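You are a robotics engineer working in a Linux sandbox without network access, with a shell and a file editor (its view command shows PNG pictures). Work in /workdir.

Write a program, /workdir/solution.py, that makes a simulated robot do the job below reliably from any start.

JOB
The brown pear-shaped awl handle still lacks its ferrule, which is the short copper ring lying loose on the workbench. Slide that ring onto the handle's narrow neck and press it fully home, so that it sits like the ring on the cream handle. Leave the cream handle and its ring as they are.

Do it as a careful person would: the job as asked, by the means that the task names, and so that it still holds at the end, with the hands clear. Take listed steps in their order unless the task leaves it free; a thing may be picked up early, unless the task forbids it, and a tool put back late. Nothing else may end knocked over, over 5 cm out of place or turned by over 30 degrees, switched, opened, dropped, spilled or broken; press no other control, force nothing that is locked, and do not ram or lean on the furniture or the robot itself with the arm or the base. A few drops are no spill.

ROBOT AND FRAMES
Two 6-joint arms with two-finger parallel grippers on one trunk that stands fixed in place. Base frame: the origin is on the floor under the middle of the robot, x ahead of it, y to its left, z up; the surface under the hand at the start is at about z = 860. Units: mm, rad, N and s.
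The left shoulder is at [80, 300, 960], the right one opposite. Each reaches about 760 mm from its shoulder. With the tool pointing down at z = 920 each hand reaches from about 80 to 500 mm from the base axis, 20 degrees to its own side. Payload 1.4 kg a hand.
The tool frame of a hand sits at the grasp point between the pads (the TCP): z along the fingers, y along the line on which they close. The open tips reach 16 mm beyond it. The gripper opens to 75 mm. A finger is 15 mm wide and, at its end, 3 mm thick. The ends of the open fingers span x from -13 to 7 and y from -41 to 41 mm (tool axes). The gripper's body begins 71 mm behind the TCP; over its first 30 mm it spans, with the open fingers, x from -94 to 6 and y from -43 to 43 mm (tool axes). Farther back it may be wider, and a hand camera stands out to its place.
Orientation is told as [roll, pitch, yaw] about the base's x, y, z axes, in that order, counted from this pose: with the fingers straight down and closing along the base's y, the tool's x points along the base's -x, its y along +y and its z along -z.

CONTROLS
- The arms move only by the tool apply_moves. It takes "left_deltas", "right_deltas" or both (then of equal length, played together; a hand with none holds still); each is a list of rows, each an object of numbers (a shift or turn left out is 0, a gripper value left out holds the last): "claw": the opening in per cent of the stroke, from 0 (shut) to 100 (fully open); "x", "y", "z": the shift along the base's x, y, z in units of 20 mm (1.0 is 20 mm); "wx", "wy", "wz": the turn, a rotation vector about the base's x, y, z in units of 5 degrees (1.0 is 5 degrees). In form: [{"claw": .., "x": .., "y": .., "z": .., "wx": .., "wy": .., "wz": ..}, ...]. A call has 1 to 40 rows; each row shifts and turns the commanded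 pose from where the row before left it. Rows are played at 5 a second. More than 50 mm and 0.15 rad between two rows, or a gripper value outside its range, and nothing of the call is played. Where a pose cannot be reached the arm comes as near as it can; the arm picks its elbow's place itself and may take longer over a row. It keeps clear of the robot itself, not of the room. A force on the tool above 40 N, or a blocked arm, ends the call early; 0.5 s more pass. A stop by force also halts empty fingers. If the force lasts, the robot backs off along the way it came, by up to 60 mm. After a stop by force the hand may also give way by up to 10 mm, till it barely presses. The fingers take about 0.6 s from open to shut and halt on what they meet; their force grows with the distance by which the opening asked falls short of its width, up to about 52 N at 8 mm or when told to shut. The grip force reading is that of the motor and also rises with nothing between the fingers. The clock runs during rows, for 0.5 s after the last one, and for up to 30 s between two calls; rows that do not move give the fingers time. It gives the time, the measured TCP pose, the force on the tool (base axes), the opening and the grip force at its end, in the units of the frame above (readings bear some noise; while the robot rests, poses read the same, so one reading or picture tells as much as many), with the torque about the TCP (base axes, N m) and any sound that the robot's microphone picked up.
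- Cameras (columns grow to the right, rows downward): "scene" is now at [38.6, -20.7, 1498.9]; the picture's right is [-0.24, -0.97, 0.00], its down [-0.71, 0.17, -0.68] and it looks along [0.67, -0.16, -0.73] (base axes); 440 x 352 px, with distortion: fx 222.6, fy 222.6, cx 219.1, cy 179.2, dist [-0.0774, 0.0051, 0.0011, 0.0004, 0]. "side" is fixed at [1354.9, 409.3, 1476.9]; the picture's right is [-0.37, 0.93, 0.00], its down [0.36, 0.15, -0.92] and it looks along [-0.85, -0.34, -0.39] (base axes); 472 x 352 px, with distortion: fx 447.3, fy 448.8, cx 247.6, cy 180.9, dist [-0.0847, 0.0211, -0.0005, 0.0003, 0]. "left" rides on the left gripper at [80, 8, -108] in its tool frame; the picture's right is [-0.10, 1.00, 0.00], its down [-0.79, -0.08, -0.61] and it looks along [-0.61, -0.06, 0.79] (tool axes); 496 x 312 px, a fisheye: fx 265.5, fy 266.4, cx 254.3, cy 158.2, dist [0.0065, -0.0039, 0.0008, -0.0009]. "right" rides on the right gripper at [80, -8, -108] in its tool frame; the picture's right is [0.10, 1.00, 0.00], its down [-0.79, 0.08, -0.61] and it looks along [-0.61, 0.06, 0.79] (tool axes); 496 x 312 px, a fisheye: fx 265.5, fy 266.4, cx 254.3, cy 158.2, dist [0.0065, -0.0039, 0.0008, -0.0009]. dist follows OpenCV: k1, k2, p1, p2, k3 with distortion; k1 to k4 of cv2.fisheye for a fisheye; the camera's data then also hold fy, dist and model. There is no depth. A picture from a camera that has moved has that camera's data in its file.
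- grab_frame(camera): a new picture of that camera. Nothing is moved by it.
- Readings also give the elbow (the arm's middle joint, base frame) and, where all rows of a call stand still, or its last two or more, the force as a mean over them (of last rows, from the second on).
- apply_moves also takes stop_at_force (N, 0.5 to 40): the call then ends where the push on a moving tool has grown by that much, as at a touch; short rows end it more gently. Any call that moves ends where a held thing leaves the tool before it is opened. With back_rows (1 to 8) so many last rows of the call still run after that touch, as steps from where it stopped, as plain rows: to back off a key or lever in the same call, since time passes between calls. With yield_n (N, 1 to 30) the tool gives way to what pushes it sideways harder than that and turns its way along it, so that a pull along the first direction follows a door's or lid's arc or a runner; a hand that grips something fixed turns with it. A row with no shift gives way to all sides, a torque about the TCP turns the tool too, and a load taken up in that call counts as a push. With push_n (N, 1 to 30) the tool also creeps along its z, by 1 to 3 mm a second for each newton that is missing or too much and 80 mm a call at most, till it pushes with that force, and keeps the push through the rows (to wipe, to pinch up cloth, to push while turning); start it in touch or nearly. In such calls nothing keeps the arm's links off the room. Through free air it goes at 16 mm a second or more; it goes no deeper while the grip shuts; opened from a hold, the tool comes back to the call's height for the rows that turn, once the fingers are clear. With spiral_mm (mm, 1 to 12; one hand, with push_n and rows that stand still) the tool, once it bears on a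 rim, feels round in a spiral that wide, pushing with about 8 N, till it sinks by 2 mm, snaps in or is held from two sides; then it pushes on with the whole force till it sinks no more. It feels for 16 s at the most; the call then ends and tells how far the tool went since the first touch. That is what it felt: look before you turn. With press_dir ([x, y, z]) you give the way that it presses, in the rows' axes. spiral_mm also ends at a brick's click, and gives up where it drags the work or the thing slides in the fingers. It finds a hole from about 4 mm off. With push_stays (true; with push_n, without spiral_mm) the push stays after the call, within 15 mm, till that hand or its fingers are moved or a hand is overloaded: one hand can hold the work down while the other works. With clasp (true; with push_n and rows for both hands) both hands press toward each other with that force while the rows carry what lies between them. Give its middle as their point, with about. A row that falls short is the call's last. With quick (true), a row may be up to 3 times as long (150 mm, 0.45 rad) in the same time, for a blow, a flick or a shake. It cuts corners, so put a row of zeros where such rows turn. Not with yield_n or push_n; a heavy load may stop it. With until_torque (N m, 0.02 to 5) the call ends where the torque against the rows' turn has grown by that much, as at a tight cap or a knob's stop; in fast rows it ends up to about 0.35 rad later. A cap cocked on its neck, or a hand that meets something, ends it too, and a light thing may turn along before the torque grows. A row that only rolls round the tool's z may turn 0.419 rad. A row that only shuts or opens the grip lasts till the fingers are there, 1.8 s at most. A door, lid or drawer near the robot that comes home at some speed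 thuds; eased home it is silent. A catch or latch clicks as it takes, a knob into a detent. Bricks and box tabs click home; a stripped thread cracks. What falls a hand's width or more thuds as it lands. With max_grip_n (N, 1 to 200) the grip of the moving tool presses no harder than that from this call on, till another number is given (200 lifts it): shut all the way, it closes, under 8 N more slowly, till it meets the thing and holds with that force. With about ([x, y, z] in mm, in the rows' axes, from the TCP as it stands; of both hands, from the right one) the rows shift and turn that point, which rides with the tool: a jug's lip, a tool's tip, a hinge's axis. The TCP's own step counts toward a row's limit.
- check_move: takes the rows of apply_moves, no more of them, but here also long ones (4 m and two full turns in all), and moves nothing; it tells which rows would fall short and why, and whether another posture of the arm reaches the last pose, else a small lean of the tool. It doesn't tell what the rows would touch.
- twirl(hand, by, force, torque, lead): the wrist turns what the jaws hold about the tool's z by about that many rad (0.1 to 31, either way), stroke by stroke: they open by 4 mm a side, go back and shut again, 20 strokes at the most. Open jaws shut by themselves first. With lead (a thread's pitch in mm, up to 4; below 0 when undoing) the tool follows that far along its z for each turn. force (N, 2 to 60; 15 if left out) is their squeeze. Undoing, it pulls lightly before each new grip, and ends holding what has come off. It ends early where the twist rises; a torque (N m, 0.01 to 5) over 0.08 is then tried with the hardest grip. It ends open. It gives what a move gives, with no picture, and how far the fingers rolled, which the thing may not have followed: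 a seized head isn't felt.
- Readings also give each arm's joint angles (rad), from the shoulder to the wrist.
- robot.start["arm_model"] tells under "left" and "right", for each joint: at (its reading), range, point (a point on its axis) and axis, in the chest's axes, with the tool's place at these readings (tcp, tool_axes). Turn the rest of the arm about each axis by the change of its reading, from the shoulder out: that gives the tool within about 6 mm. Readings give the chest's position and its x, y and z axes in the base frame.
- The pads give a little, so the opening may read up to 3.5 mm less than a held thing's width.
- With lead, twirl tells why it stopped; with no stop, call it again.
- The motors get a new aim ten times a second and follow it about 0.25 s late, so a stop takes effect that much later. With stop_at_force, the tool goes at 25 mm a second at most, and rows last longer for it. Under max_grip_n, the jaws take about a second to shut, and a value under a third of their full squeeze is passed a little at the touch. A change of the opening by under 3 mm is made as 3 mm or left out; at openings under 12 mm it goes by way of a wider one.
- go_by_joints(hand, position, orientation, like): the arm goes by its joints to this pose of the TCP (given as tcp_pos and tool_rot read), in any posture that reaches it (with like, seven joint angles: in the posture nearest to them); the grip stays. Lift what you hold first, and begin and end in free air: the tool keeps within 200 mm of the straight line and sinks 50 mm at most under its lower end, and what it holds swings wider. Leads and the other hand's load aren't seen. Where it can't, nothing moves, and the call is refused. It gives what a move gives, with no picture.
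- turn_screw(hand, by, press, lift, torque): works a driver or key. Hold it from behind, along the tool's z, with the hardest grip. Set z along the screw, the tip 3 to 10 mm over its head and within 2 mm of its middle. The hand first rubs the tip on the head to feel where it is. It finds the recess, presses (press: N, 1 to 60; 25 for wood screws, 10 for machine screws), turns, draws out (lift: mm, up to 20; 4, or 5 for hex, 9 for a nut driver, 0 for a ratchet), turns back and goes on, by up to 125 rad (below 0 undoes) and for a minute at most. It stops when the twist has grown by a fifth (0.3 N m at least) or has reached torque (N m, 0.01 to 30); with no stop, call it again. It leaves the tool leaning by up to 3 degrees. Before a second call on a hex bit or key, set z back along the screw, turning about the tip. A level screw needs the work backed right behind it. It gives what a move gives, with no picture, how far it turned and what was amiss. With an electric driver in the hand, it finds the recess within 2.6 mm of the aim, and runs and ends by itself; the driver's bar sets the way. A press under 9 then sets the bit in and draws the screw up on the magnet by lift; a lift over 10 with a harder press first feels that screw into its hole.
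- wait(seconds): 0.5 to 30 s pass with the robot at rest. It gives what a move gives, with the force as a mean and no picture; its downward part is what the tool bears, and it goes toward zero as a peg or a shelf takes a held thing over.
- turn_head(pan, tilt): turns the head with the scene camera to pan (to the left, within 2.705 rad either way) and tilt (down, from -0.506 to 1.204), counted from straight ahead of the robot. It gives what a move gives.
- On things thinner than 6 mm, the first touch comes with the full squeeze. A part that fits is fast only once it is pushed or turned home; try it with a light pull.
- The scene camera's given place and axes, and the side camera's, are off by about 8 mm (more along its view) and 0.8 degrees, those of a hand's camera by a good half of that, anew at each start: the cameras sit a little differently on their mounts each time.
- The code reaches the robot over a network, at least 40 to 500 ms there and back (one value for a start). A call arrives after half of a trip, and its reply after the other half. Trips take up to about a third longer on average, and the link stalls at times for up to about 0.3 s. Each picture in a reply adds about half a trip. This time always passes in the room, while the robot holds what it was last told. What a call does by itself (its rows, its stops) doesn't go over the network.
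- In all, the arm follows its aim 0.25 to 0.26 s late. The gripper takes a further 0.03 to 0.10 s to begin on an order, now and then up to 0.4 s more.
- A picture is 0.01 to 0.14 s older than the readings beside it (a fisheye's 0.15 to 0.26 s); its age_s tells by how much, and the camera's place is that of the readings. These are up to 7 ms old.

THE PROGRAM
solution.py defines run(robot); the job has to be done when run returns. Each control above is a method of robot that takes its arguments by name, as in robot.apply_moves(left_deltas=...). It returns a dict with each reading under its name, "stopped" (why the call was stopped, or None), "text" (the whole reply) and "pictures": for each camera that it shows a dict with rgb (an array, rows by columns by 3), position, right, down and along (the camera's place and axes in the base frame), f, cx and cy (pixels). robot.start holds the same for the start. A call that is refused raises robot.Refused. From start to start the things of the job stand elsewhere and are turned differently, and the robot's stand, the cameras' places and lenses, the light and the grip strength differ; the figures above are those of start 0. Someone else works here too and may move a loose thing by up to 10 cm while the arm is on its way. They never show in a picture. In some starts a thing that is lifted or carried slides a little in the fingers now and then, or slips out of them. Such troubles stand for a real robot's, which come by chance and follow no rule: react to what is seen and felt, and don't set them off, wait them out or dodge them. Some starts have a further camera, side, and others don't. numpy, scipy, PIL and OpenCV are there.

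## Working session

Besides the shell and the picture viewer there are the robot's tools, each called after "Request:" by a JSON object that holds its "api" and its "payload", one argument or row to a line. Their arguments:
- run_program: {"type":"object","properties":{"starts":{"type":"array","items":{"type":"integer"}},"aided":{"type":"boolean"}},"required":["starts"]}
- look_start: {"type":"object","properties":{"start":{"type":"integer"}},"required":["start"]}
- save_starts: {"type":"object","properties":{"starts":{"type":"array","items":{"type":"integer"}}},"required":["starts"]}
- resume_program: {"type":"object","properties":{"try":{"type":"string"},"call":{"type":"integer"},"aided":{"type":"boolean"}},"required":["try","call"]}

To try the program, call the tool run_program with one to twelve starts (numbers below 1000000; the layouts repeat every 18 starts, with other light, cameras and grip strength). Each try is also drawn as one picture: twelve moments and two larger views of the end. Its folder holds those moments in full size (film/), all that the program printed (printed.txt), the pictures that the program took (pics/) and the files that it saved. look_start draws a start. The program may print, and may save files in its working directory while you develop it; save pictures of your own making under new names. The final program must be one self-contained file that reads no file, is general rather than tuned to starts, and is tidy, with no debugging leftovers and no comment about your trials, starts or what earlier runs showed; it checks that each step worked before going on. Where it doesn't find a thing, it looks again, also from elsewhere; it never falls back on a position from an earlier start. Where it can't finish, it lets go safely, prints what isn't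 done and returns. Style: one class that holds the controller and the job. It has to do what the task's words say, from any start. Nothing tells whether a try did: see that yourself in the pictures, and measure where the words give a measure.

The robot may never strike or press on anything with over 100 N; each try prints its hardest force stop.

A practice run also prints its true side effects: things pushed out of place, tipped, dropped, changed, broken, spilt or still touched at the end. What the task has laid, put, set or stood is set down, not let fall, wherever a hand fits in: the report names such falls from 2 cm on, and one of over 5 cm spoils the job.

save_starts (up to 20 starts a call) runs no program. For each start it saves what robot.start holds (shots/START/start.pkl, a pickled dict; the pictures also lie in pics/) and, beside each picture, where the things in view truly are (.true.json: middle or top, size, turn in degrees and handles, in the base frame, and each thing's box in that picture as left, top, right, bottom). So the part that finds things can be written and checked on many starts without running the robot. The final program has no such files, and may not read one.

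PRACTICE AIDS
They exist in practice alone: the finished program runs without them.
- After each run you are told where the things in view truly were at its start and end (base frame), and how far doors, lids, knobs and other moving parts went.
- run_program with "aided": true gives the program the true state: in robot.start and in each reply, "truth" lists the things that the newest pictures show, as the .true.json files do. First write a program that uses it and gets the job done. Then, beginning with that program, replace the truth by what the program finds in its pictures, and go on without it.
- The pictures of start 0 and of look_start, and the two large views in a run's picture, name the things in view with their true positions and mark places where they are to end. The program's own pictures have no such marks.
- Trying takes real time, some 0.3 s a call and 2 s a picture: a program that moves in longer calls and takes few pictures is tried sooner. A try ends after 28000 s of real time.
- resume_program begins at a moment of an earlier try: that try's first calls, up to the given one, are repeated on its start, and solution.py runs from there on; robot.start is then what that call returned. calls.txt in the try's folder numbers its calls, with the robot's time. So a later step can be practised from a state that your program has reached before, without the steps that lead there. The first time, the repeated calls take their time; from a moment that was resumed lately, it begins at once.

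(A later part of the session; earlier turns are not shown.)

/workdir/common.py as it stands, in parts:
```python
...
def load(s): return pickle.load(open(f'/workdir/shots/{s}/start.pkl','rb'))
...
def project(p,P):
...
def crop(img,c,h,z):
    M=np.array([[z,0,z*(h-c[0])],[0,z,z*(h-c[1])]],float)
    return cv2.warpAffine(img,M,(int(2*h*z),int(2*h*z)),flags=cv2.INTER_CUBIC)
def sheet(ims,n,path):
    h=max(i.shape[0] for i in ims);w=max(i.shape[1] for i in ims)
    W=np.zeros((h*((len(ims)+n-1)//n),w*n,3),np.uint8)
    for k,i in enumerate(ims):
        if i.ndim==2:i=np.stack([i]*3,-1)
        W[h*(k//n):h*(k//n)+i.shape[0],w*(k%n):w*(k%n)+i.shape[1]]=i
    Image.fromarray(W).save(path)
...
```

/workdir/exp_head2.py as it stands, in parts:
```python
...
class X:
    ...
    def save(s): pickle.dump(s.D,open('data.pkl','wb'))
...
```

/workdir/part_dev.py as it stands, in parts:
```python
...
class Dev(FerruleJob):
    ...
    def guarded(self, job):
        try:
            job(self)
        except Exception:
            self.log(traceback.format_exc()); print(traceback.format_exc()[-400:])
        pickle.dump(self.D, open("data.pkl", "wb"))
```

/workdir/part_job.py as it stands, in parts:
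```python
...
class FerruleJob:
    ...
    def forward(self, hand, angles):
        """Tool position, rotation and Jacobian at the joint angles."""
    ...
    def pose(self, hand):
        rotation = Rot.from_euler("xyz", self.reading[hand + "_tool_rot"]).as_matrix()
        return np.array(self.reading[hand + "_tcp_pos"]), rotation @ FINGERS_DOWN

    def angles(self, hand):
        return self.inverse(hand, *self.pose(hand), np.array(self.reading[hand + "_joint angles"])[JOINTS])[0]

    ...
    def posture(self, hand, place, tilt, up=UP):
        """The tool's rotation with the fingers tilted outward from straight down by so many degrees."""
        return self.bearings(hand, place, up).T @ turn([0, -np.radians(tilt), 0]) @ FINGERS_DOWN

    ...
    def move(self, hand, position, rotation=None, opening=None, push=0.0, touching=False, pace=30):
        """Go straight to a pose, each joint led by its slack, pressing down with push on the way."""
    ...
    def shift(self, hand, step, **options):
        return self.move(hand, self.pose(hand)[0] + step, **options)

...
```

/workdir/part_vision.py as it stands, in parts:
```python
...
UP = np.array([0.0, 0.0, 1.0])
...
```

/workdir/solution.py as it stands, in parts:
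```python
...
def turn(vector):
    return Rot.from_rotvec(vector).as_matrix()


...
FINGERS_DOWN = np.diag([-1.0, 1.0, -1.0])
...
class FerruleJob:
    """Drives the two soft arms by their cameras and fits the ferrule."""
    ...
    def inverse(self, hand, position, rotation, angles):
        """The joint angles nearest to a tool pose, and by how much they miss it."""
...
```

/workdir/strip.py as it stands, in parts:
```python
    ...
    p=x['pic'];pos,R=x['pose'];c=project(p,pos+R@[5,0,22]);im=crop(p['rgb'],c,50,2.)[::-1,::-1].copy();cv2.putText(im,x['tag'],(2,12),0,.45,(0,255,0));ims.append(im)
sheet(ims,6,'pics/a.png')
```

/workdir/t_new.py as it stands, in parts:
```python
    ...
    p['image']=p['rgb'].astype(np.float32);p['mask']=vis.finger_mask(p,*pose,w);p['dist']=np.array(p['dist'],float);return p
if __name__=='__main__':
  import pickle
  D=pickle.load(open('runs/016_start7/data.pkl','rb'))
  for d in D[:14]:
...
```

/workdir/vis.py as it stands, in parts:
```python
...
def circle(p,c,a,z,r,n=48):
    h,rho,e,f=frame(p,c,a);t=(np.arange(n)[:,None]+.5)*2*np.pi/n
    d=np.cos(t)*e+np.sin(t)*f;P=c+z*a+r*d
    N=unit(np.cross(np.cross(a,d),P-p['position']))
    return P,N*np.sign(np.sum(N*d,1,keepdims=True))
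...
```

```bash
cd /workdir; for s in 19 21; do echo == $s; cut -c1-150 runs/019_start$s/log.txt | grep -v "   mv" | grep -v "^[0-9]* ring" | tail -n +3 | awk '/held/{if(n++%5)next}1' | head -62 | grep -v "^[0-9]* handle .*xx"; done
```

```text
== 19
12 tilt 30
14 miss [-23.6   6.3 125. ]
16 miss [ 7.2  2.4 46. ]
18 miss [ 0.2  1.8 14.9]
20 miss [ 0.4  1.5 -2.8]
22 miss [-1.   0.6 -3.9]
24 miss [-1.8  0.5 -0.5]
28 tilts 45 45
30 handle [629.7 110.1 847.1] [-0.3 -0.8] 0.27 true [639. 102. 900.] 0
30 miss [ 14.5   7.  129.3]
32 handle [636.  109.4 847. ] [ 3.3 -1.7] 0.28 true [639. 102. 900.] 0
32 miss [ 1.8 -1.1 57.1]
34 handle [636.7 106.2 849.2] [ 4.1 -2.2] 0.26 true [639. 102. 900.] 0
34 miss [-8.3 -1.1 23.6]
36 handle [638.1 104.5 850.5] [ 2.6 -1.6] 0.24 true [639. 102. 900.] 0
36 miss [-0.9 -1.5  9.5]
38 handle [638.8 103.9 851.2] [ 4.5 -2.5] 0.25 true [639. 102. 900.] 0
38 miss [ 0.3 -0.6 -0.6]
39 gripped 20.0
42 lowered -9.6
43 lowered -6.4
44 lowered -0.6
51 held [ 0.4 -0.1 24.4] 28.0 0.7
51 handle [535.2 -56.2 875.7] [-0.6  2.2] 0.29 true [524. -70. 900.] 0
51 at [-83.1  -5.2  14.6] true [-63. -37.  17.] [524. -70. 900.] 0
53 handle [529.2 -58.8 882.5] [0.1 1.9] 0.34 true [524. -70. 900.] 0
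53 at [-30.2   0.2   7.2] true [-21. -11.   6.] [524. -70. 900.] 0
55 handle [530.3 -60.3 880.9] [-0.6  1.6] 0.33 true [524. -70. 900.] 0
55 at [-19.    1.6   5.1] true [-13.  -5.   2.] [524. -70. 900.] 0
57 handle [530.6 -61.1 880.5] [-0.8  1.7] 0.35 true [524. -70. 900.] 0
57 at [-13.    0.2   2.1] true [-7. -3. -1.] [524. -70. 900.] 0
59 handle [529.1 -58.7 881.2] [-0.2  1.1] 0.34 true [525. -70. 901.] 2
59 at [-5.  -0.3  2. ] true [ 0. -1. -2.] [525. -70. 901.] 2
61 held [ 2.8 -0.4 21.7] 33.56 0.63
61 handle [530.8 -59.9 880.4] [3.  3.5] 0.33 true [528. -67. 901.] 8
61 swept [-4.9 -0.2  2.2] true [ 3.  0. -2.] [528. -67. 901.] 8
62 pushed [-4.4  0.8  1.4]
64 handle [533.1 -56.5 871.5] [-2.  -0.2] 0.31 true [525. -70. 900.] 1
64 righted [-3.8 -0.   4.2] true [ 0. -1.  1.] [525. -70. 900.] 1
65 at [-3.2 -0.3  9.5] true [ 0. -1.  1.] [525. -70. 900.] 1
67 handle [529.5 -60.9 882.7] [-1.9  1.1] 0.33 true [523. -70. 900.] 2
67 at [-14.2   1.    1.1] true [-9. -4. -1.] [523. -70. 900.] 2
69 handle [529.2 -60.7 881.4] [-0.9  1.1] 0.35 true [524. -70. 900.] 0
69 at [-15.2   0.6   0.8] true [-10.  -5.  -2.] [524. -70. 900.] 0
71 handle [531.4 -60.  881.1] [2.1 2.5] 0.33 true [528. -68. 901.] 7
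71 at [-12.8   0.8   1.9] true [-5. -3. -2.] [528. -68. 901.] 7
73 held [ 5.1 -0.9 17.7] 32.65 0.62
73 handle [534.8 -58.1 882. ] [8.1 4.8] 0.31 true [536. -64. 902.] 18
73 swept [-9.7  0.7  1.9] true [ 1.  0. -2.] [536. -64. 902.] 18
74 pushed [-8.6  1.8  0.9]
76 handle [533.2 -57.4 875. ] [7.5 3.8] 0.33 true [532. -67. 902.] 12
76 righted [-9.2  0.6  2.8] true [ 1. -1.  0.] [532. -67. 902.] 12
77 at [-10.3   0.7   4. ] true [ 1. -1.  0.] [532. -67. 902.] 12
79 handle [529.8 -61.9 879.3] [-0.8  1.6] 0.35 true [523. -70. 900.] 0
79 at [-2.1 -0.2  5.4] true [3. 0. 2.] [523. -70. 900.] 0
81 handle [528.1 -59.9 881.2] [-5.5 -1.4] 0.33 true [520. -73. 901.] 6
81 at [-2.8 -0.7  5.5] true [-2. -1.  2.] [520. -73. 901.] 6
83 handle [526.7 -60.3 882.3] [-4.3 -1.1] 0.31 true [520. -73. 901.] 6
83 at [-3.6 -0.1  5.5] true [-1. -1.  2.] [520. -73. 901.] 6
85 held [ 0.6  0.8 24.4] 31.59 0.47
85 handle [529.  -61.1 881. ] [-1.7  0.9] 0.3 true [524. -70. 900.] 1
85 swept [-0.7 -0.1  6. ] true [3. 1. 3.] [524. -70. 900.] 1
== 21
12 tilt 40
14 miss [  4.8  -6.3 141.3]
16 miss [-2.2 -0.4 54. ]
18 miss [-2.6  2.6 20.7]
20 miss [-0.2  1.9 -3.9]
22 miss [ 1.1  1.3 -3.7]
24 miss [-2.   0.7 -2.8]
26 miss [-3.8 -0.5 -0.4]
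28 miss [4.2 1.  1.4]
30 miss [ 2.1 -1.8  0.2]
32 miss [-4.3 -1.1 -1.3]
34 miss [-1.2 -0.5 -0.2]
38 tilts 45 45
40 handle [503.8 153.6 852. ] [-2.7  1.2] 0.32 true [514. 151. 900.] 0
40 miss [ 13.9   0.  129.3]
42 handle [512.5 154.7 848.5] [ 0.9 -0.3] 0.25 true [514. 151. 900.] 0
42 miss [-8.6  4.6 57.3]
44 handle [513.6 156.  849.8] [ 4.4 -1.4] 0.25 true [514. 151. 900.] 0
44 miss [-1.2  0.3 22. ]
46 handle [512.6 156.6 850.8] [ 7.8 -2.4] 0.26 true [514. 151. 900.] 0
46 miss [-0.5  2.2  0.8]
47 gripped 19.9
50 lowered -41.4
51 lowered 11.4
58 held [ 0.9 -0.2 26.1] 38.2 0.86
58 handle [527.2 -99.7 852.3] [ 1.7 -2.1] 0.27 true [534. -96. 900.] 0
58 at [-52.   -0.7  40. ] true [-59. -29.  41.] [534. -96. 900.] 0
60 handle [531.  -96.4 847.1] [ 2.5 -3.1] 0.3 true [534. -96. 900.] 0
60 at [-51.4   1.1  14.1] true [-51. -23.  12.] [534. -96. 900.] 0
62 handle [532.6 -95.1 848.4] [ 4.2 -3.1] 0.29 true [534. -96. 900.] 0
62 at [-26.2   0.9   3. ] true [-25. -11.   2.] [534. -96. 900.] 0
64 handle [532.7 -94.3 849. ] [ 2.7 -3.3] 0.29 true [534. -96. 900.] 0
64 at [-17.8  -0.7   0.8] true [-12.  -6.   2.] [534. -96. 900.] 0
66 handle [531.4 -94.6 849.2] [ 3.7 -2.8] 0.28 true [534. -96. 900.] 0
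66 at [1.8 0.1 5.4] true [-1.  0.  5.] [534. -96. 900.] 0
68 held [ 7.1 -0.5 16.8] 38.49 0.87
68 handle [529.9 -95.5 849.8] [ 4.3 -2.2] 0.3 true [534. -96. 900.] 0
68 swept [3.2 0.8 3.2] true [1. 1. 3.] [534. -96. 900.] 0
69 pushed [2.8 0.7 2.2]
71 handle [526.7 -96.7 855.3] [ 4.7 -0.9] 0.29 true [535. -96. 900.] 2
71 righted [-1.1  1.   1. ] true [5. 4. 1.] [535. -96. 900.] 2
72 at [-1.3  0.1  7.4] true [5. 4. 1.] [535. -96. 900.] 2
74 handle [527.2 -95.1 849.2] [ 6.4 -1.3] 0.3 true [534. -96. 900.] 0
74 at [-20.7   2.4  13. ] true [-18.  -6.  13.] [534. -96. 900.] 0
76 handle [530.5 -96.4 849.8] [ 4.  -2.1] 0.3 true [534. -96. 900.] 0
76 at [-9.6  0.1  1.6] true [-10.  -4.   2.] [534. -96. 900.] 0
78 handle [530.3 -95.5 850.5] [ 4.  -2.2] 0.31 true [534. -96. 900.] 0
78 at [-0.8  0.   2.5] true [-5. -2.  2.] [534. -96. 900.] 0
80 held [ 8.9 -0.6 14.6] 39.22 0.84
80 handle [529.9 -95.3 850.9] [ 4.5 -1.7] 0.32 true [534. -96. 900.] 1
80 swept [-5.2 -0.5 -0.2] true [-2. -1.  1.] [534. -96. 900.] 1
81 pushed [-6.8 -1.5 -3.5]
83 handle [528.8 -98.9 854.2] [ 2.5 -1.3] 0.29 true [533. -96. 900.] 0
83 righted [ -4.4  -0.1 -10.5] true [  0.   0. -12.] [533. -96. 900.] 0
84 at [-4.3  0.1  8.5] true [  0.   0. -12.] [533. -96. 900.] 0
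86 handle [528.8 -94.9 848.9] [ 4.2 -2.2] 0.3 true [534. -96. 900.] 0
86 at [-17.2   0.5  13.2] true [-22. -10.  12.] [534. -96. 900.] 0
88 handle [530.7 -95.1 848.9] [ 1.9 -3.2] 0.29 true [534. -96. 900.] 0
88 at [-15.5   0.8   0.8] true [-19.  -8.   0.] [534. -96. 900.] 0
90 handle [532.6 -94.4 848.9] [ 3.1 -3.3] 0.29 true [534. -96. 900.] 0
90 at [-15.8   0.4   1.3] true [-11.  -4.   2.] [534. -96. 900.] 0
92 held [13.2 -0.9  8.5] 40.72 0.75
```

```bash
cd /workdir; sed -n '/gripped/,/^58/p' runs/019_start21/log.txt | cut -c1-150; cat > vw.py <<'E'
import sys
from common import *
D=pickle.load(open(sys.argv[1]+'/data.pkl','rb'));ims=[];ns=[int(v) for v in sys.argv[2].split(',')] if ',' in sys.argv[2] else None
h=int(sys.argv[3]) if len(sys.argv)>3 else 50;cols=int(sys.argv[4]) if len(sys.argv)>4 else 6
if ns is None: a,b,st=[int(v) for v in sys.argv[2].split(':')];S=[x for x in D if a<=x['n']<=b][::st]
else: S=[x for x in D if x['n'] in ns]
for x in S:
    p=x['pic'];pos,R=x['pose']
    if h: c=project(p,pos+R@[5,0,22]);im=crop(p['rgb'],c,h,100/h)[::-1,::-1].copy()
    else: im=p['rgb'][::-1,::-1].copy()
    cv2.putText(im,x['tag'],(2,12),0,.45,(0,255,0));ims.append(im)
sheet(ims,cols,'pics/a.png')
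E
python vw.py runs/019_start19 24,51,53,57,61,64 45; cp pics/a.png pics/b.png; python vw.py runs/019_start21 34,58,60,64,68,83 45; python -c "
from PIL import Image;import numpy as np
Image.fromarray(np.vstack([np.array(Image.open('pics/b.png')),np.array(Image.open('pics/a.png'))])).save('pics/a.png')"
```

```text
47 gripped 19.9
48    mv left [ 0.  0. 20.] err [-1.8 -0.9 -2.2] 
49    mv left [ 100.6 -228.9    0.6] err [ 2.2 -1.9 14.5] [-1.1 -2.4 -0.2]
50    mv left [-2.8  1.  -9. ] err [-11.9   1.8 -32.4] [0.1 4.  0.3]
50 lowered -41.4
51    mv left [11.9 -1.9 -9. ] err [ 5.5  0.2 20.4] [ 0.3 -2.5 -0.1]
51 lowered 11.4
52    mv left [0.  0.  1.5] err [ 0.9  0.9 -0.9] 
54    mv left [-64.6  -0.4  76.4] err [-1.6  0.2 -7.4] 
55    mv left [-6.6  0.  16.6] err [0.7 0.7 0.8] 
56    mv left [-233.8  237.8   89.2] err [-0.1  1.7  0.7] [ 0.4  0.1 -0.1]
57    mv right [ 50.4 203.2   9.8] err [ 1.  -1.2 -1. ] [-0.3  0.6 -0.1]
58 held [ 0.9 -0.2 26.1] 38.2 0.86
```

View /workdir/pics/a.png

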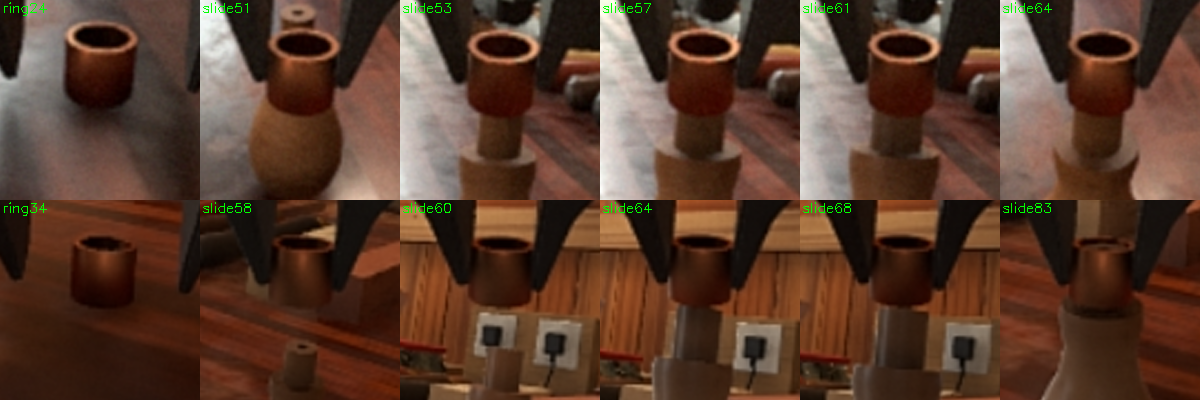

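```bash
cd /workdir; cat > exp21.py <<'E'
def job(s):
    h = "right"; L = []; rng = np.random.default_rng(0)
    moves = s.robot.apply_moves
    def rec(**k):
        r = moves(**k); s.reading = r; L.append((k[h + "_deltas"], s.pose(h), s.angles(h), r[h + "_wrist_force"])); return r
    s.robot.apply_moves = rec
    L.append(([], s.pose(h), s.angles(h), [0, 0, 0]))
    s.shift(h, 100 * UP)
    for r, tilt in ((440, 30), (530, 54)):
        c = np.array([60. + r, -300, 985]); R = s.posture(h, c, tilt)
        s.move(h, c, R)
        for k in range(36):
            size = (3, 8, 16)[k % 3]
            s.move(h, c + size * rng.uniform(-1, 1, 3), R, pace=(30, 3)[k // 18])
    pickle.dump((L, s.arm), open("moves.pkl", "wb"))


def run(robot):
    Dev(robot).guarded(job)
E
cat part_vision.py part_job.py part_dev.py exp21.py > solution.py
```

```text
(no output)
```

Request:
{"api": "run_program", "payload": {
  "starts": [7,21],
  "aided": true
}}

```text
start 7: the program ran to its end; ended at 137 s after 75 calls; force stops 0; side effects: none; picture: runs/020_start7/film.png
truly, at the start (base frame, mm): walnut awl handle middle [470.0, 42.0, 900.0], turned 167.0 degrees; caliper slider middle [606.0, -291.0, 864.0], slid to -0.0 (shut 0.0, open 120.0); sliding caliper middle [614.0, -230.0, 863.0], turned 90.0 degrees; copper ferrule middle [430.0, -50.0, 867.0], turned -90.0 degrees; half-inch copper pipe middle [665.0, -245.0, 868.0], turned -89.0 degrees; speed dial middle [582.0, 544.0, 967.0], turned to 0.0 degrees (shut 0.0, open 270.0); spindle gouge middle [761.0, 287.0, 877.0], turned -1.0 degrees; pencil middle [650.0, -80.0, 864.0], turned -5.0 degrees; steel awl shaft middle [719.0, -220.0, 862.0], turned 0.0 degrees; maple blank middle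 [650.0, 70.0, 880.0], turned 2.0 degrees; lathe switch middle [587.0, 592.0, 965.0], turned to -16.0 degrees (shut -16.0, open 16.0); parting tool middle [761.0, 219.0, 877.0], turned 1.0 degrees; roughing gouge middle [761.0, 355.0, 877.0], turned 2.0 degrees; steel awl shaft middle [770.0, -220.0, 862.0], turned -175.0 degrees; cherry blank middle [655.0, -5.0, 880.0], turned -3.0 degrees; round-nose scraper middle [761.0, 151.0, 877.0], turned -2.0 degrees
truly, at the end (base frame, mm): walnut awl handle middle [470.0, 42.0, 900.0], turned 167.0 degrees; caliper slider middle [606.0, -291.0, 864.0], slid to -0.0 (shut 0.0, open 120.0); sliding caliper middle [614.0, -230.0, 863.0], turned 90.0 degrees; half-inch copper pipe middle [665.0, -245.0, 868.0], turned -89.0 degrees; steel awl shaft middle [719.0, -220.0, 862.0], turned 0.0 degrees; steel awl shaft middle [770.0, -220.0, 862.0], turned -175.0 degrees; paint brush middle [800.0, -375.0, 868.0], turned 0.0 degrees; pencil middle [650.0, -80.0, 864.0], turned -5.0 degrees; speed dial middle [582.0, 544.0, 967.0], turned to 0.0 degrees (shut 0.0, open 270.0); wooden mallet middle [890.0, -185.0, 890.0], turned -90.0 degrees; cherry blank middle [655.0, -5.0, 880.0], turned -3.0 degrees; spindle gouge middle [761.0, 287.0, 877.0], turned -1.0 degrees; copper ferrule middle [430.0, -50.0, 867.0], turned -90.0 degrees; maple blank middle [650.0, 70.0, 880.0], turned 2.0 degrees; lathe switch middle [587.0, 592.0, 965.0], turned to -16.0 degrees (shut -16.0, open 16.0); parting tool middle [761.0, 219.0, 877.0], turned 1.0 degrees
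truly, parts that move: caliper slider slides from 0 (shut) to 120 (open) mm: -0 at the start, -0 to -0 on the way, -0 at the end; speed dial turns from 0 (shut) to 270 (open) degrees: 0 at the start, 0 to 0 on the way, 0 at the end; lathe switch turns from -16 (shut) to 16 (open) degrees: -16 at the start, -16 to -16 on the way, -16 at the end

start 21: the program ran to its end; ended at 141 s after 75 calls; force stops 0; side effects: none; picture: runs/020_start21/film.png
truly, at the start (base frame, mm): walnut awl handle middle [514.0, 151.0, 900.0], turned -40.0 degrees; copper ferrule middle [630.0, -50.0, 867.0], turned -90.0 degrees; caliper slider middle [806.0, -291.0, 864.0], slid to -0.0 (shut 0.0, open 120.0); sliding caliper middle [814.0, -230.0, 863.0], turned 90.0 degrees
truly, at the end (base frame, mm): walnut awl handle middle [514.0, 151.0, 900.0], turned -40.0 degrees; caliper slider middle [806.0, -291.0, 864.0], slid to -0.0 (shut 0.0, open 120.0); sliding caliper middle [814.0, -230.0, 863.0], turned 90.0 degrees; copper ferrule middle [630.0, -50.0, 867.0], turned -90.0 degrees; half-inch copper pipe middle [865.0, -245.0, 868.0], turned -89.0 degrees; steel awl shaft middle [919.0, -220.0, 862.0], turned 0.0 degrees; pencil middle [850.0, -80.0, 864.0], turned -5.0 degrees; steel awl shaft middle [970.0, -220.0, 862.0], turned -175.0 degrees; cherry blank middle [855.0, -5.0, 880.0], turned -3.0 degrees; paint brush middle [1000.0, -375.0, 868.0], turned 0.0 degrees
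truly, parts that move: caliper slider slides from 0 (shut) to 120 (open) mm: -0 at the start, -0 to -0 on the way, -0 at the end
```

```bash
cd /workdir; cat > t_moves.py <<'E'
import pickle,sys,numpy as np,cv2
from solution import *
from PIL import Image
def series(f,p0=np.array([400.,-300,897]),R0=FINGERS_DOWN):
    L,arm=pickle.load(open(f,'rb'));j=FerruleJob.__new__(FerruleJob);j.arm=arm
    p,R=p0.copy(),R0.copy();qc=L[0][2];C=[];Q=[]
    for rows,pose,q,F in L:
        for r in rows:
            p=p+20*np.array([r.get(k,0) for k in 'xyz']);R=turn(np.radians(5)*np.array([r.get(k,0) for k in('wx','wy','wz')]))@R
        qc=j.inverse('right',p,R,q)[0];C.append(qc);Q.append(q)
    return np.array(C),np.array(Q)
if __name__=='__main__':
    W=np.full((4*250,6*250,3),255,np.uint8)
    for a,f in enumerate(sys.argv[1:]):
        C,Q=series(f+'/moves.pkl');E=(C-Q)*1000;dQ=np.diff(Q,axis=0,prepend=Q[:1])*1000;print(E[0])
        for b,sl in enumerate((slice(3,39),slice(40,76))):
            for k in range(6):
                ox,oy=250*k+125,250*(2*a+b)+125;m=E[sl,k].mean()
                cv2.line(W,(ox-120,oy),(ox+120,oy),(200,200,200));cv2.line(W,(ox,oy-120),(ox,oy+120),(200,200,200))
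                for v in(-20,-10,10,20): cv2.line(W,(ox-120,oy-v*5),(ox+120,oy-v*5),(235,235,235))
                cv2.putText(W,'J%d m=%.0f'%(k+1,m),(ox-120,oy-108),0,.45,(0,0,0))
                for i,(x,y) in enumerate(zip(dQ[sl,k],E[sl,k]-m)):
                    cv2.circle(W,(int(ox+np.clip(x*1.5,-120,120)),int(oy-y*5)),2,(220,0,0) if i<18 else (0,0,220),-1)
    Image.fromarray(W).save('pics/a.png')
E
python t_moves.py runs/020_start7 runs/020_start21
```

```text
[  5.7  -0.9 -48.7  49.6   4.    5.7]
[ -0.7  -2.1 -49.5  40.5   7.    4.3]
```

View /workdir/pics/a.png

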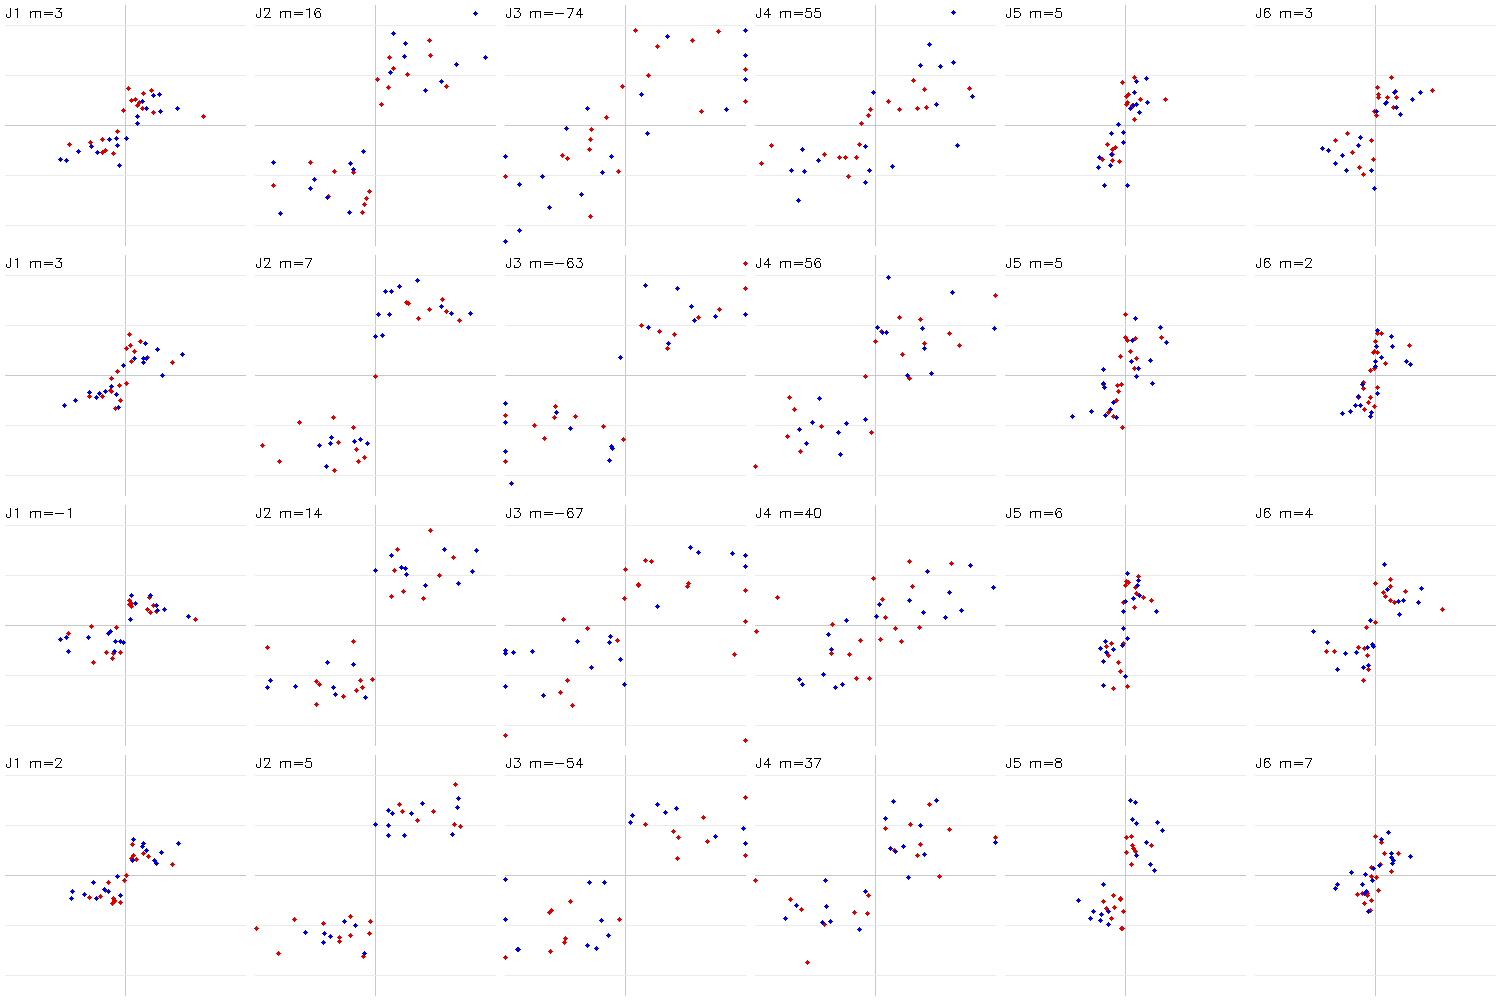

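```bash
cd /workdir; cat > t_moves2.py <<'E'
from t_moves import *
from scipy.optimize import least_squares
np.set_printoptions(precision=1,suppress=True)
for f in sys.argv[1:]:
    L,arm=pickle.load(open(f+'/moves.pkl','rb'));j=FerruleJob.__new__(FerruleJob);j.arm=arm
    p0,R0=L[0][1]
    for dz in(0,5,10):
        C,Q=series(f+'/moves.pkl',p0+dz*UP,R0);E=(C-Q)*1000;dQ=np.diff(Q,axis=0,prepend=Q[:1])*1000
        for sl in(slice(3,39),slice(40,76)):
            o=[];R=np.zeros((36,6))
            for k in range(6):
                m=np.abs(dQ[sl,k])>2;A=np.stack([1+0*dQ[sl,k],np.sign(dQ[sl,k])],1);co=np.linalg.lstsq(A[m],E[sl,k][m],rcond=None)[0];R[:,k]=(E[sl,k]-A@co)*m;o.append((*co,R[m,k].std()))
            J=j.forward('right',Q[sl][0])[2];X=R@J.T/1000
            print(f[-7:],dz,'mean',np.array(o)[:,0],'slack',np.array(o)[:,1],'sd',np.array(o)[:,2],'cart',X[:,:3].std(0),np.degrees(X[:,3:].std(0)),'lag1',np.round([np.corrcoef(R[1:,k],R[:-1,k])[0,1] for k in range(4)],1))
E
python t_moves2.py runs/020_start7 runs/020_start21; grep "  mv" runs/020_start7/log.txt | sed -n 3,20p | cut -c1-100
```

```text
_start7 0 mean [-2.5  0.5 -4.   1.  -2.3 -1.9] slack [ 4.5 12.4  8.3  5.9  5.6  5.6] sd [1.8 3.6 6.8 5.7 2.7 2.2] cart [1.1 0.7 1.5] [0.1 0.3 0.1] lag1 [ 0.3  0.  -0.2 -0.2]
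_start7 0 mean [-2.2  1.9 -7.4  4.3 -3.4 -1.6] slack [ 4.  13.5 10.3  9.   4.6  4.9] sd [1.9 2.1 4.4 4.8 3.6 2.5] cart [0.7 0.7 1.3] [0.1 0.2 0.1] lag1 [0.1 0.1 0.  0.1]
_start7 5 mean [ -2.5   1.3 -24.9  21.1  -2.3  -1.9] slack [ 4.5 12.3  8.8  6.1  5.6  5.6] sd [1.8 3.7 6.7 5.7 2.7 2.2] cart [1.1 0.7 1.4] [0.1 0.3 0.1] lag1 [ 0.3 -0.  -0.1 -0.2]
_start7 5 mean [ -2.2  -1.2 -23.2  23.2  -3.4  -1.6] slack [ 4.  13.6 10.6  9.   4.6  4.9] sd [1.9 2.3 4.5 4.8 3.6 2.5] cart [0.7 0.7 1.3] [0.1 0.2 0.1] lag1 [ 0.1 -0.1  0.   0.1]
_start7 10 mean [ -2.5   2.7 -46.4  41.4  -2.3  -1.9] slack [ 4.5 12.1  9.3  6.3  5.6  5.6] sd [1.8 3.9 6.7 5.7 2.7 2.2] cart [1.1 0.7 1.4] [0.1 0.3 0.1] lag1 [ 0.3 -0.1 -0.1 -0.2]
_start7 10 mean [ -2.2  -4.  -39.4  42.2  -3.4  -1.6] slack [ 4.  13.7 11.   9.1  4.6  4.9] sd [1.9 2.6 4.6 4.8 3.6 2.5] cart [0.7 0.7 1.4] [0.1 0.2 0.1] lag1 [ 0.1 -0.2  0.1  0.1]
start21 0 mean [-0.2 -1.4 -1.5 -0.1 -1.2  0.4] slack [ 3.7 11.3  6.7  4.7  6.5  6. ] sd [1.8 3.3 5.4 4.9 2.6 2.8] cart [1.1 0.7 1.2] [0.1 0.3 0.1] lag1 [-0.   0.3  0.4  0.1]
start21 0 mean [ 2.5 -2.7 -1.6  2.6  1.2  2.4] slack [ 4.2 11.8  8.8  7.6  7.   3.5] sd [1.5 2.3 4.8 4.9 3.3 2.6] cart [0.8 0.6 0.9] [0.1 0.1 0.2] lag1 [ 0.  -0.  -0.1  0.1]
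start21 5 mean [ -0.2  -0.5 -22.5  20.   -1.2   0.4] slack [ 3.7 11.2  7.2  4.9  6.5  6. ] sd [1.8 3.3 5.4 5.  2.6 2.8] cart [1.  0.7 1.2] [0.1 0.3 0.1] lag1 [-0.   0.3  0.4  0.1]
start21 5 mean [  2.5  -5.8 -17.3  21.5   1.2   2.4] slack [ 4.2 11.8  9.1  7.6  7.   3.5] sd [1.5 2.3 4.9 4.9 3.3 2.6] cart [0.8 0.6 0.9] [0.1 0.2 0.2] lag1 [0.  0.  0.  0.1]
start21 10 mean [ -0.2   0.8 -44.   40.3  -1.2   0.4] slack [ 3.7 11.1  7.6  5.1  6.5  6. ] sd [1.8 3.4 5.6 5.1 2.6 2.8] cart [1.  0.7 1.2] [0.1 0.3 0.1] lag1 [-0.   0.3  0.4  0.1]
start21 10 mean [  2.5  -8.5 -33.5  40.5   1.2   2.4] slack [ 4.2 11.8  9.5  7.7  7.   3.5] sd [1.5 2.4 5.  4.9 3.3 2.6] cart [0.8 0.6 0.9] [0.1 0.2 0.2] lag1 [0.  0.  0.1 0.1]
3    mv right [-0.5 -0.7 -4.1] err [-0.6 -0.1 -1. ] [ 0.1  0.1 -0. ]
4    mv right [-8.   6.5 10.4] err [-0.6 -0.1  0.2] [-0.1  0.2  0.1]
5    mv right [11.7  2.3 -5.4] err [ 0.9  1.1 -0.7] [ 0.2  0.  -0.1]
6    mv right [-1.8 -6.6 -3.7] err [1.1 0.1 1.6] [-0.  -0.3  0.1]
7    mv right [ 2.  -9.5  5.1] err [-0.1  0.7  0.8] [ 0.1 -0.1 -0.1]
8    mv right [-16.3  18.2  -3.2] err [-0.5  1.4  1. ] [-0.1 -0.2  0.3]
9    mv right [  9.3 -13.7  -5.1] err [-1.4 -1.1 -1.6] [-0.1  0.1 -0.1]
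10    mv right [-3.4  4.3  6.8] err [ 2.  -0.   1.5] [ 0.  -0.  -0.1]
11    mv right [ 7.7 -6.5 12. ] err [0.8 0.6 0.9] [ 0.1 -0.1 -0.2]
12    mv right [ -1.6   4.2 -15.9] err [-1.2 -0.1 -0.5] [-0.1 -0.   0.2]
13    mv right [ 1.3 -2.8 -6.2] err [1.4 0.1 1.7] [-0.  -0.1 -0.1]
14    mv right [ 2.7  2.5 -2. ] err [-0.7 -0.6 -0.4] [ 0. -0.  0.]
15    mv right [-6.5  2.1  9.1] err [ 2.7 -0.7  4.4] [ 0.1 -0.8  0.1]
16    mv right [-4.9 -0.4 -9.9] err [ 0.1 -0.9 -0.9] [-0.1  0.1 -0.1]
17    mv right [ 5.2 -5.4  0.3] err [-1.4  0.8 -2.3] [ 0.1  0.5 -0.2]
18    mv right [0.7 2.8 6.5] err [ 0.4 -0.3  1. ] [-0.2 -0.   0. ]
19    mv right [-9.4  7.2  2.9] err [-2.3  1.2 -1.7] [0.1 0.2 0.3]
20    mv right [  0.7   5.5 -17. ] err [ 2.2 -0.6  0.6] [ 0.2 -0.3  0.1]
```

```bash
cd /workdir; cat > t_moves3.py <<'E'
from t_moves import *
np.set_printoptions(precision=1,suppress=True,linewidth=200)
W=np.full((4*250,6*250,3),255,np.uint8)
for a,f in enumerate(sys.argv[1:]):
    L,arm=pickle.load(open(f+'/moves.pkl','rb'));p0,R0=L[0][1]
    C,Q=series(f+'/moves.pkl',p0,R0);E=(C-Q)*1000;dQ=np.diff(Q,axis=0,prepend=Q[:1])*1000
    for b,sl in enumerate((slice(3,39),slice(40,76))):
        Rs=[]
        for k in range(6):
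            A=np.stack([1+0*dQ[sl,k],np.tanh(dQ[sl,k])],1);co=np.linalg.lstsq(A,E[sl,k],rcond=None)[0];r=E[sl,k]-A@co;Rs.append(r)
            ox,oy=250*k+125,250*(2*a+b)+125;x=Q[sl,k]-Q[sl,k].mean();sc=110/np.abs(x).max()
            cv2.line(W,(ox-120,oy),(ox+120,oy),(200,200,200));cv2.putText(W,'J%d +-%.0f mrad'%(k+1,1000*np.abs(x).max()),(ox-120,oy-108),0,.45,(0,0,0))
            for u,v,d in zip(x,r,dQ[sl,k]): cv2.circle(W,(int(ox+u*sc),int(oy-v*7)),2,(220,0,0) if d>0 else (0,0,220),-1)
        print(np.corrcoef(Rs)[np.triu_indices(6,1)])
Image.fromarray(W).save('pics/a.png')
E
python t_moves3.py runs/020_start7 runs/020_start21
```

```text
[-0.3  0.3 -0.   0.6  0.6 -0.7  0.8 -0.   0.1 -0.7  0.1 -0.   0.2  0.3  0.5]
[ 0.  -0.1  0.2  0.6  0.3 -0.4  0.1  0.1  0.1 -0.8 -0.1 -0.1  0.1  0.1  0.6]
[ 0.3 -0.2  0.1  0.6  0.3 -0.8  0.5  0.3  0.  -0.5 -0.2  0.   0.1 -0.1  0.5]
[-0.1  0.4 -0.4  0.7  0.4 -0.6  0.1  0.   0.  -0.7  0.1  0.1 -0.2 -0.1  0.4]
```

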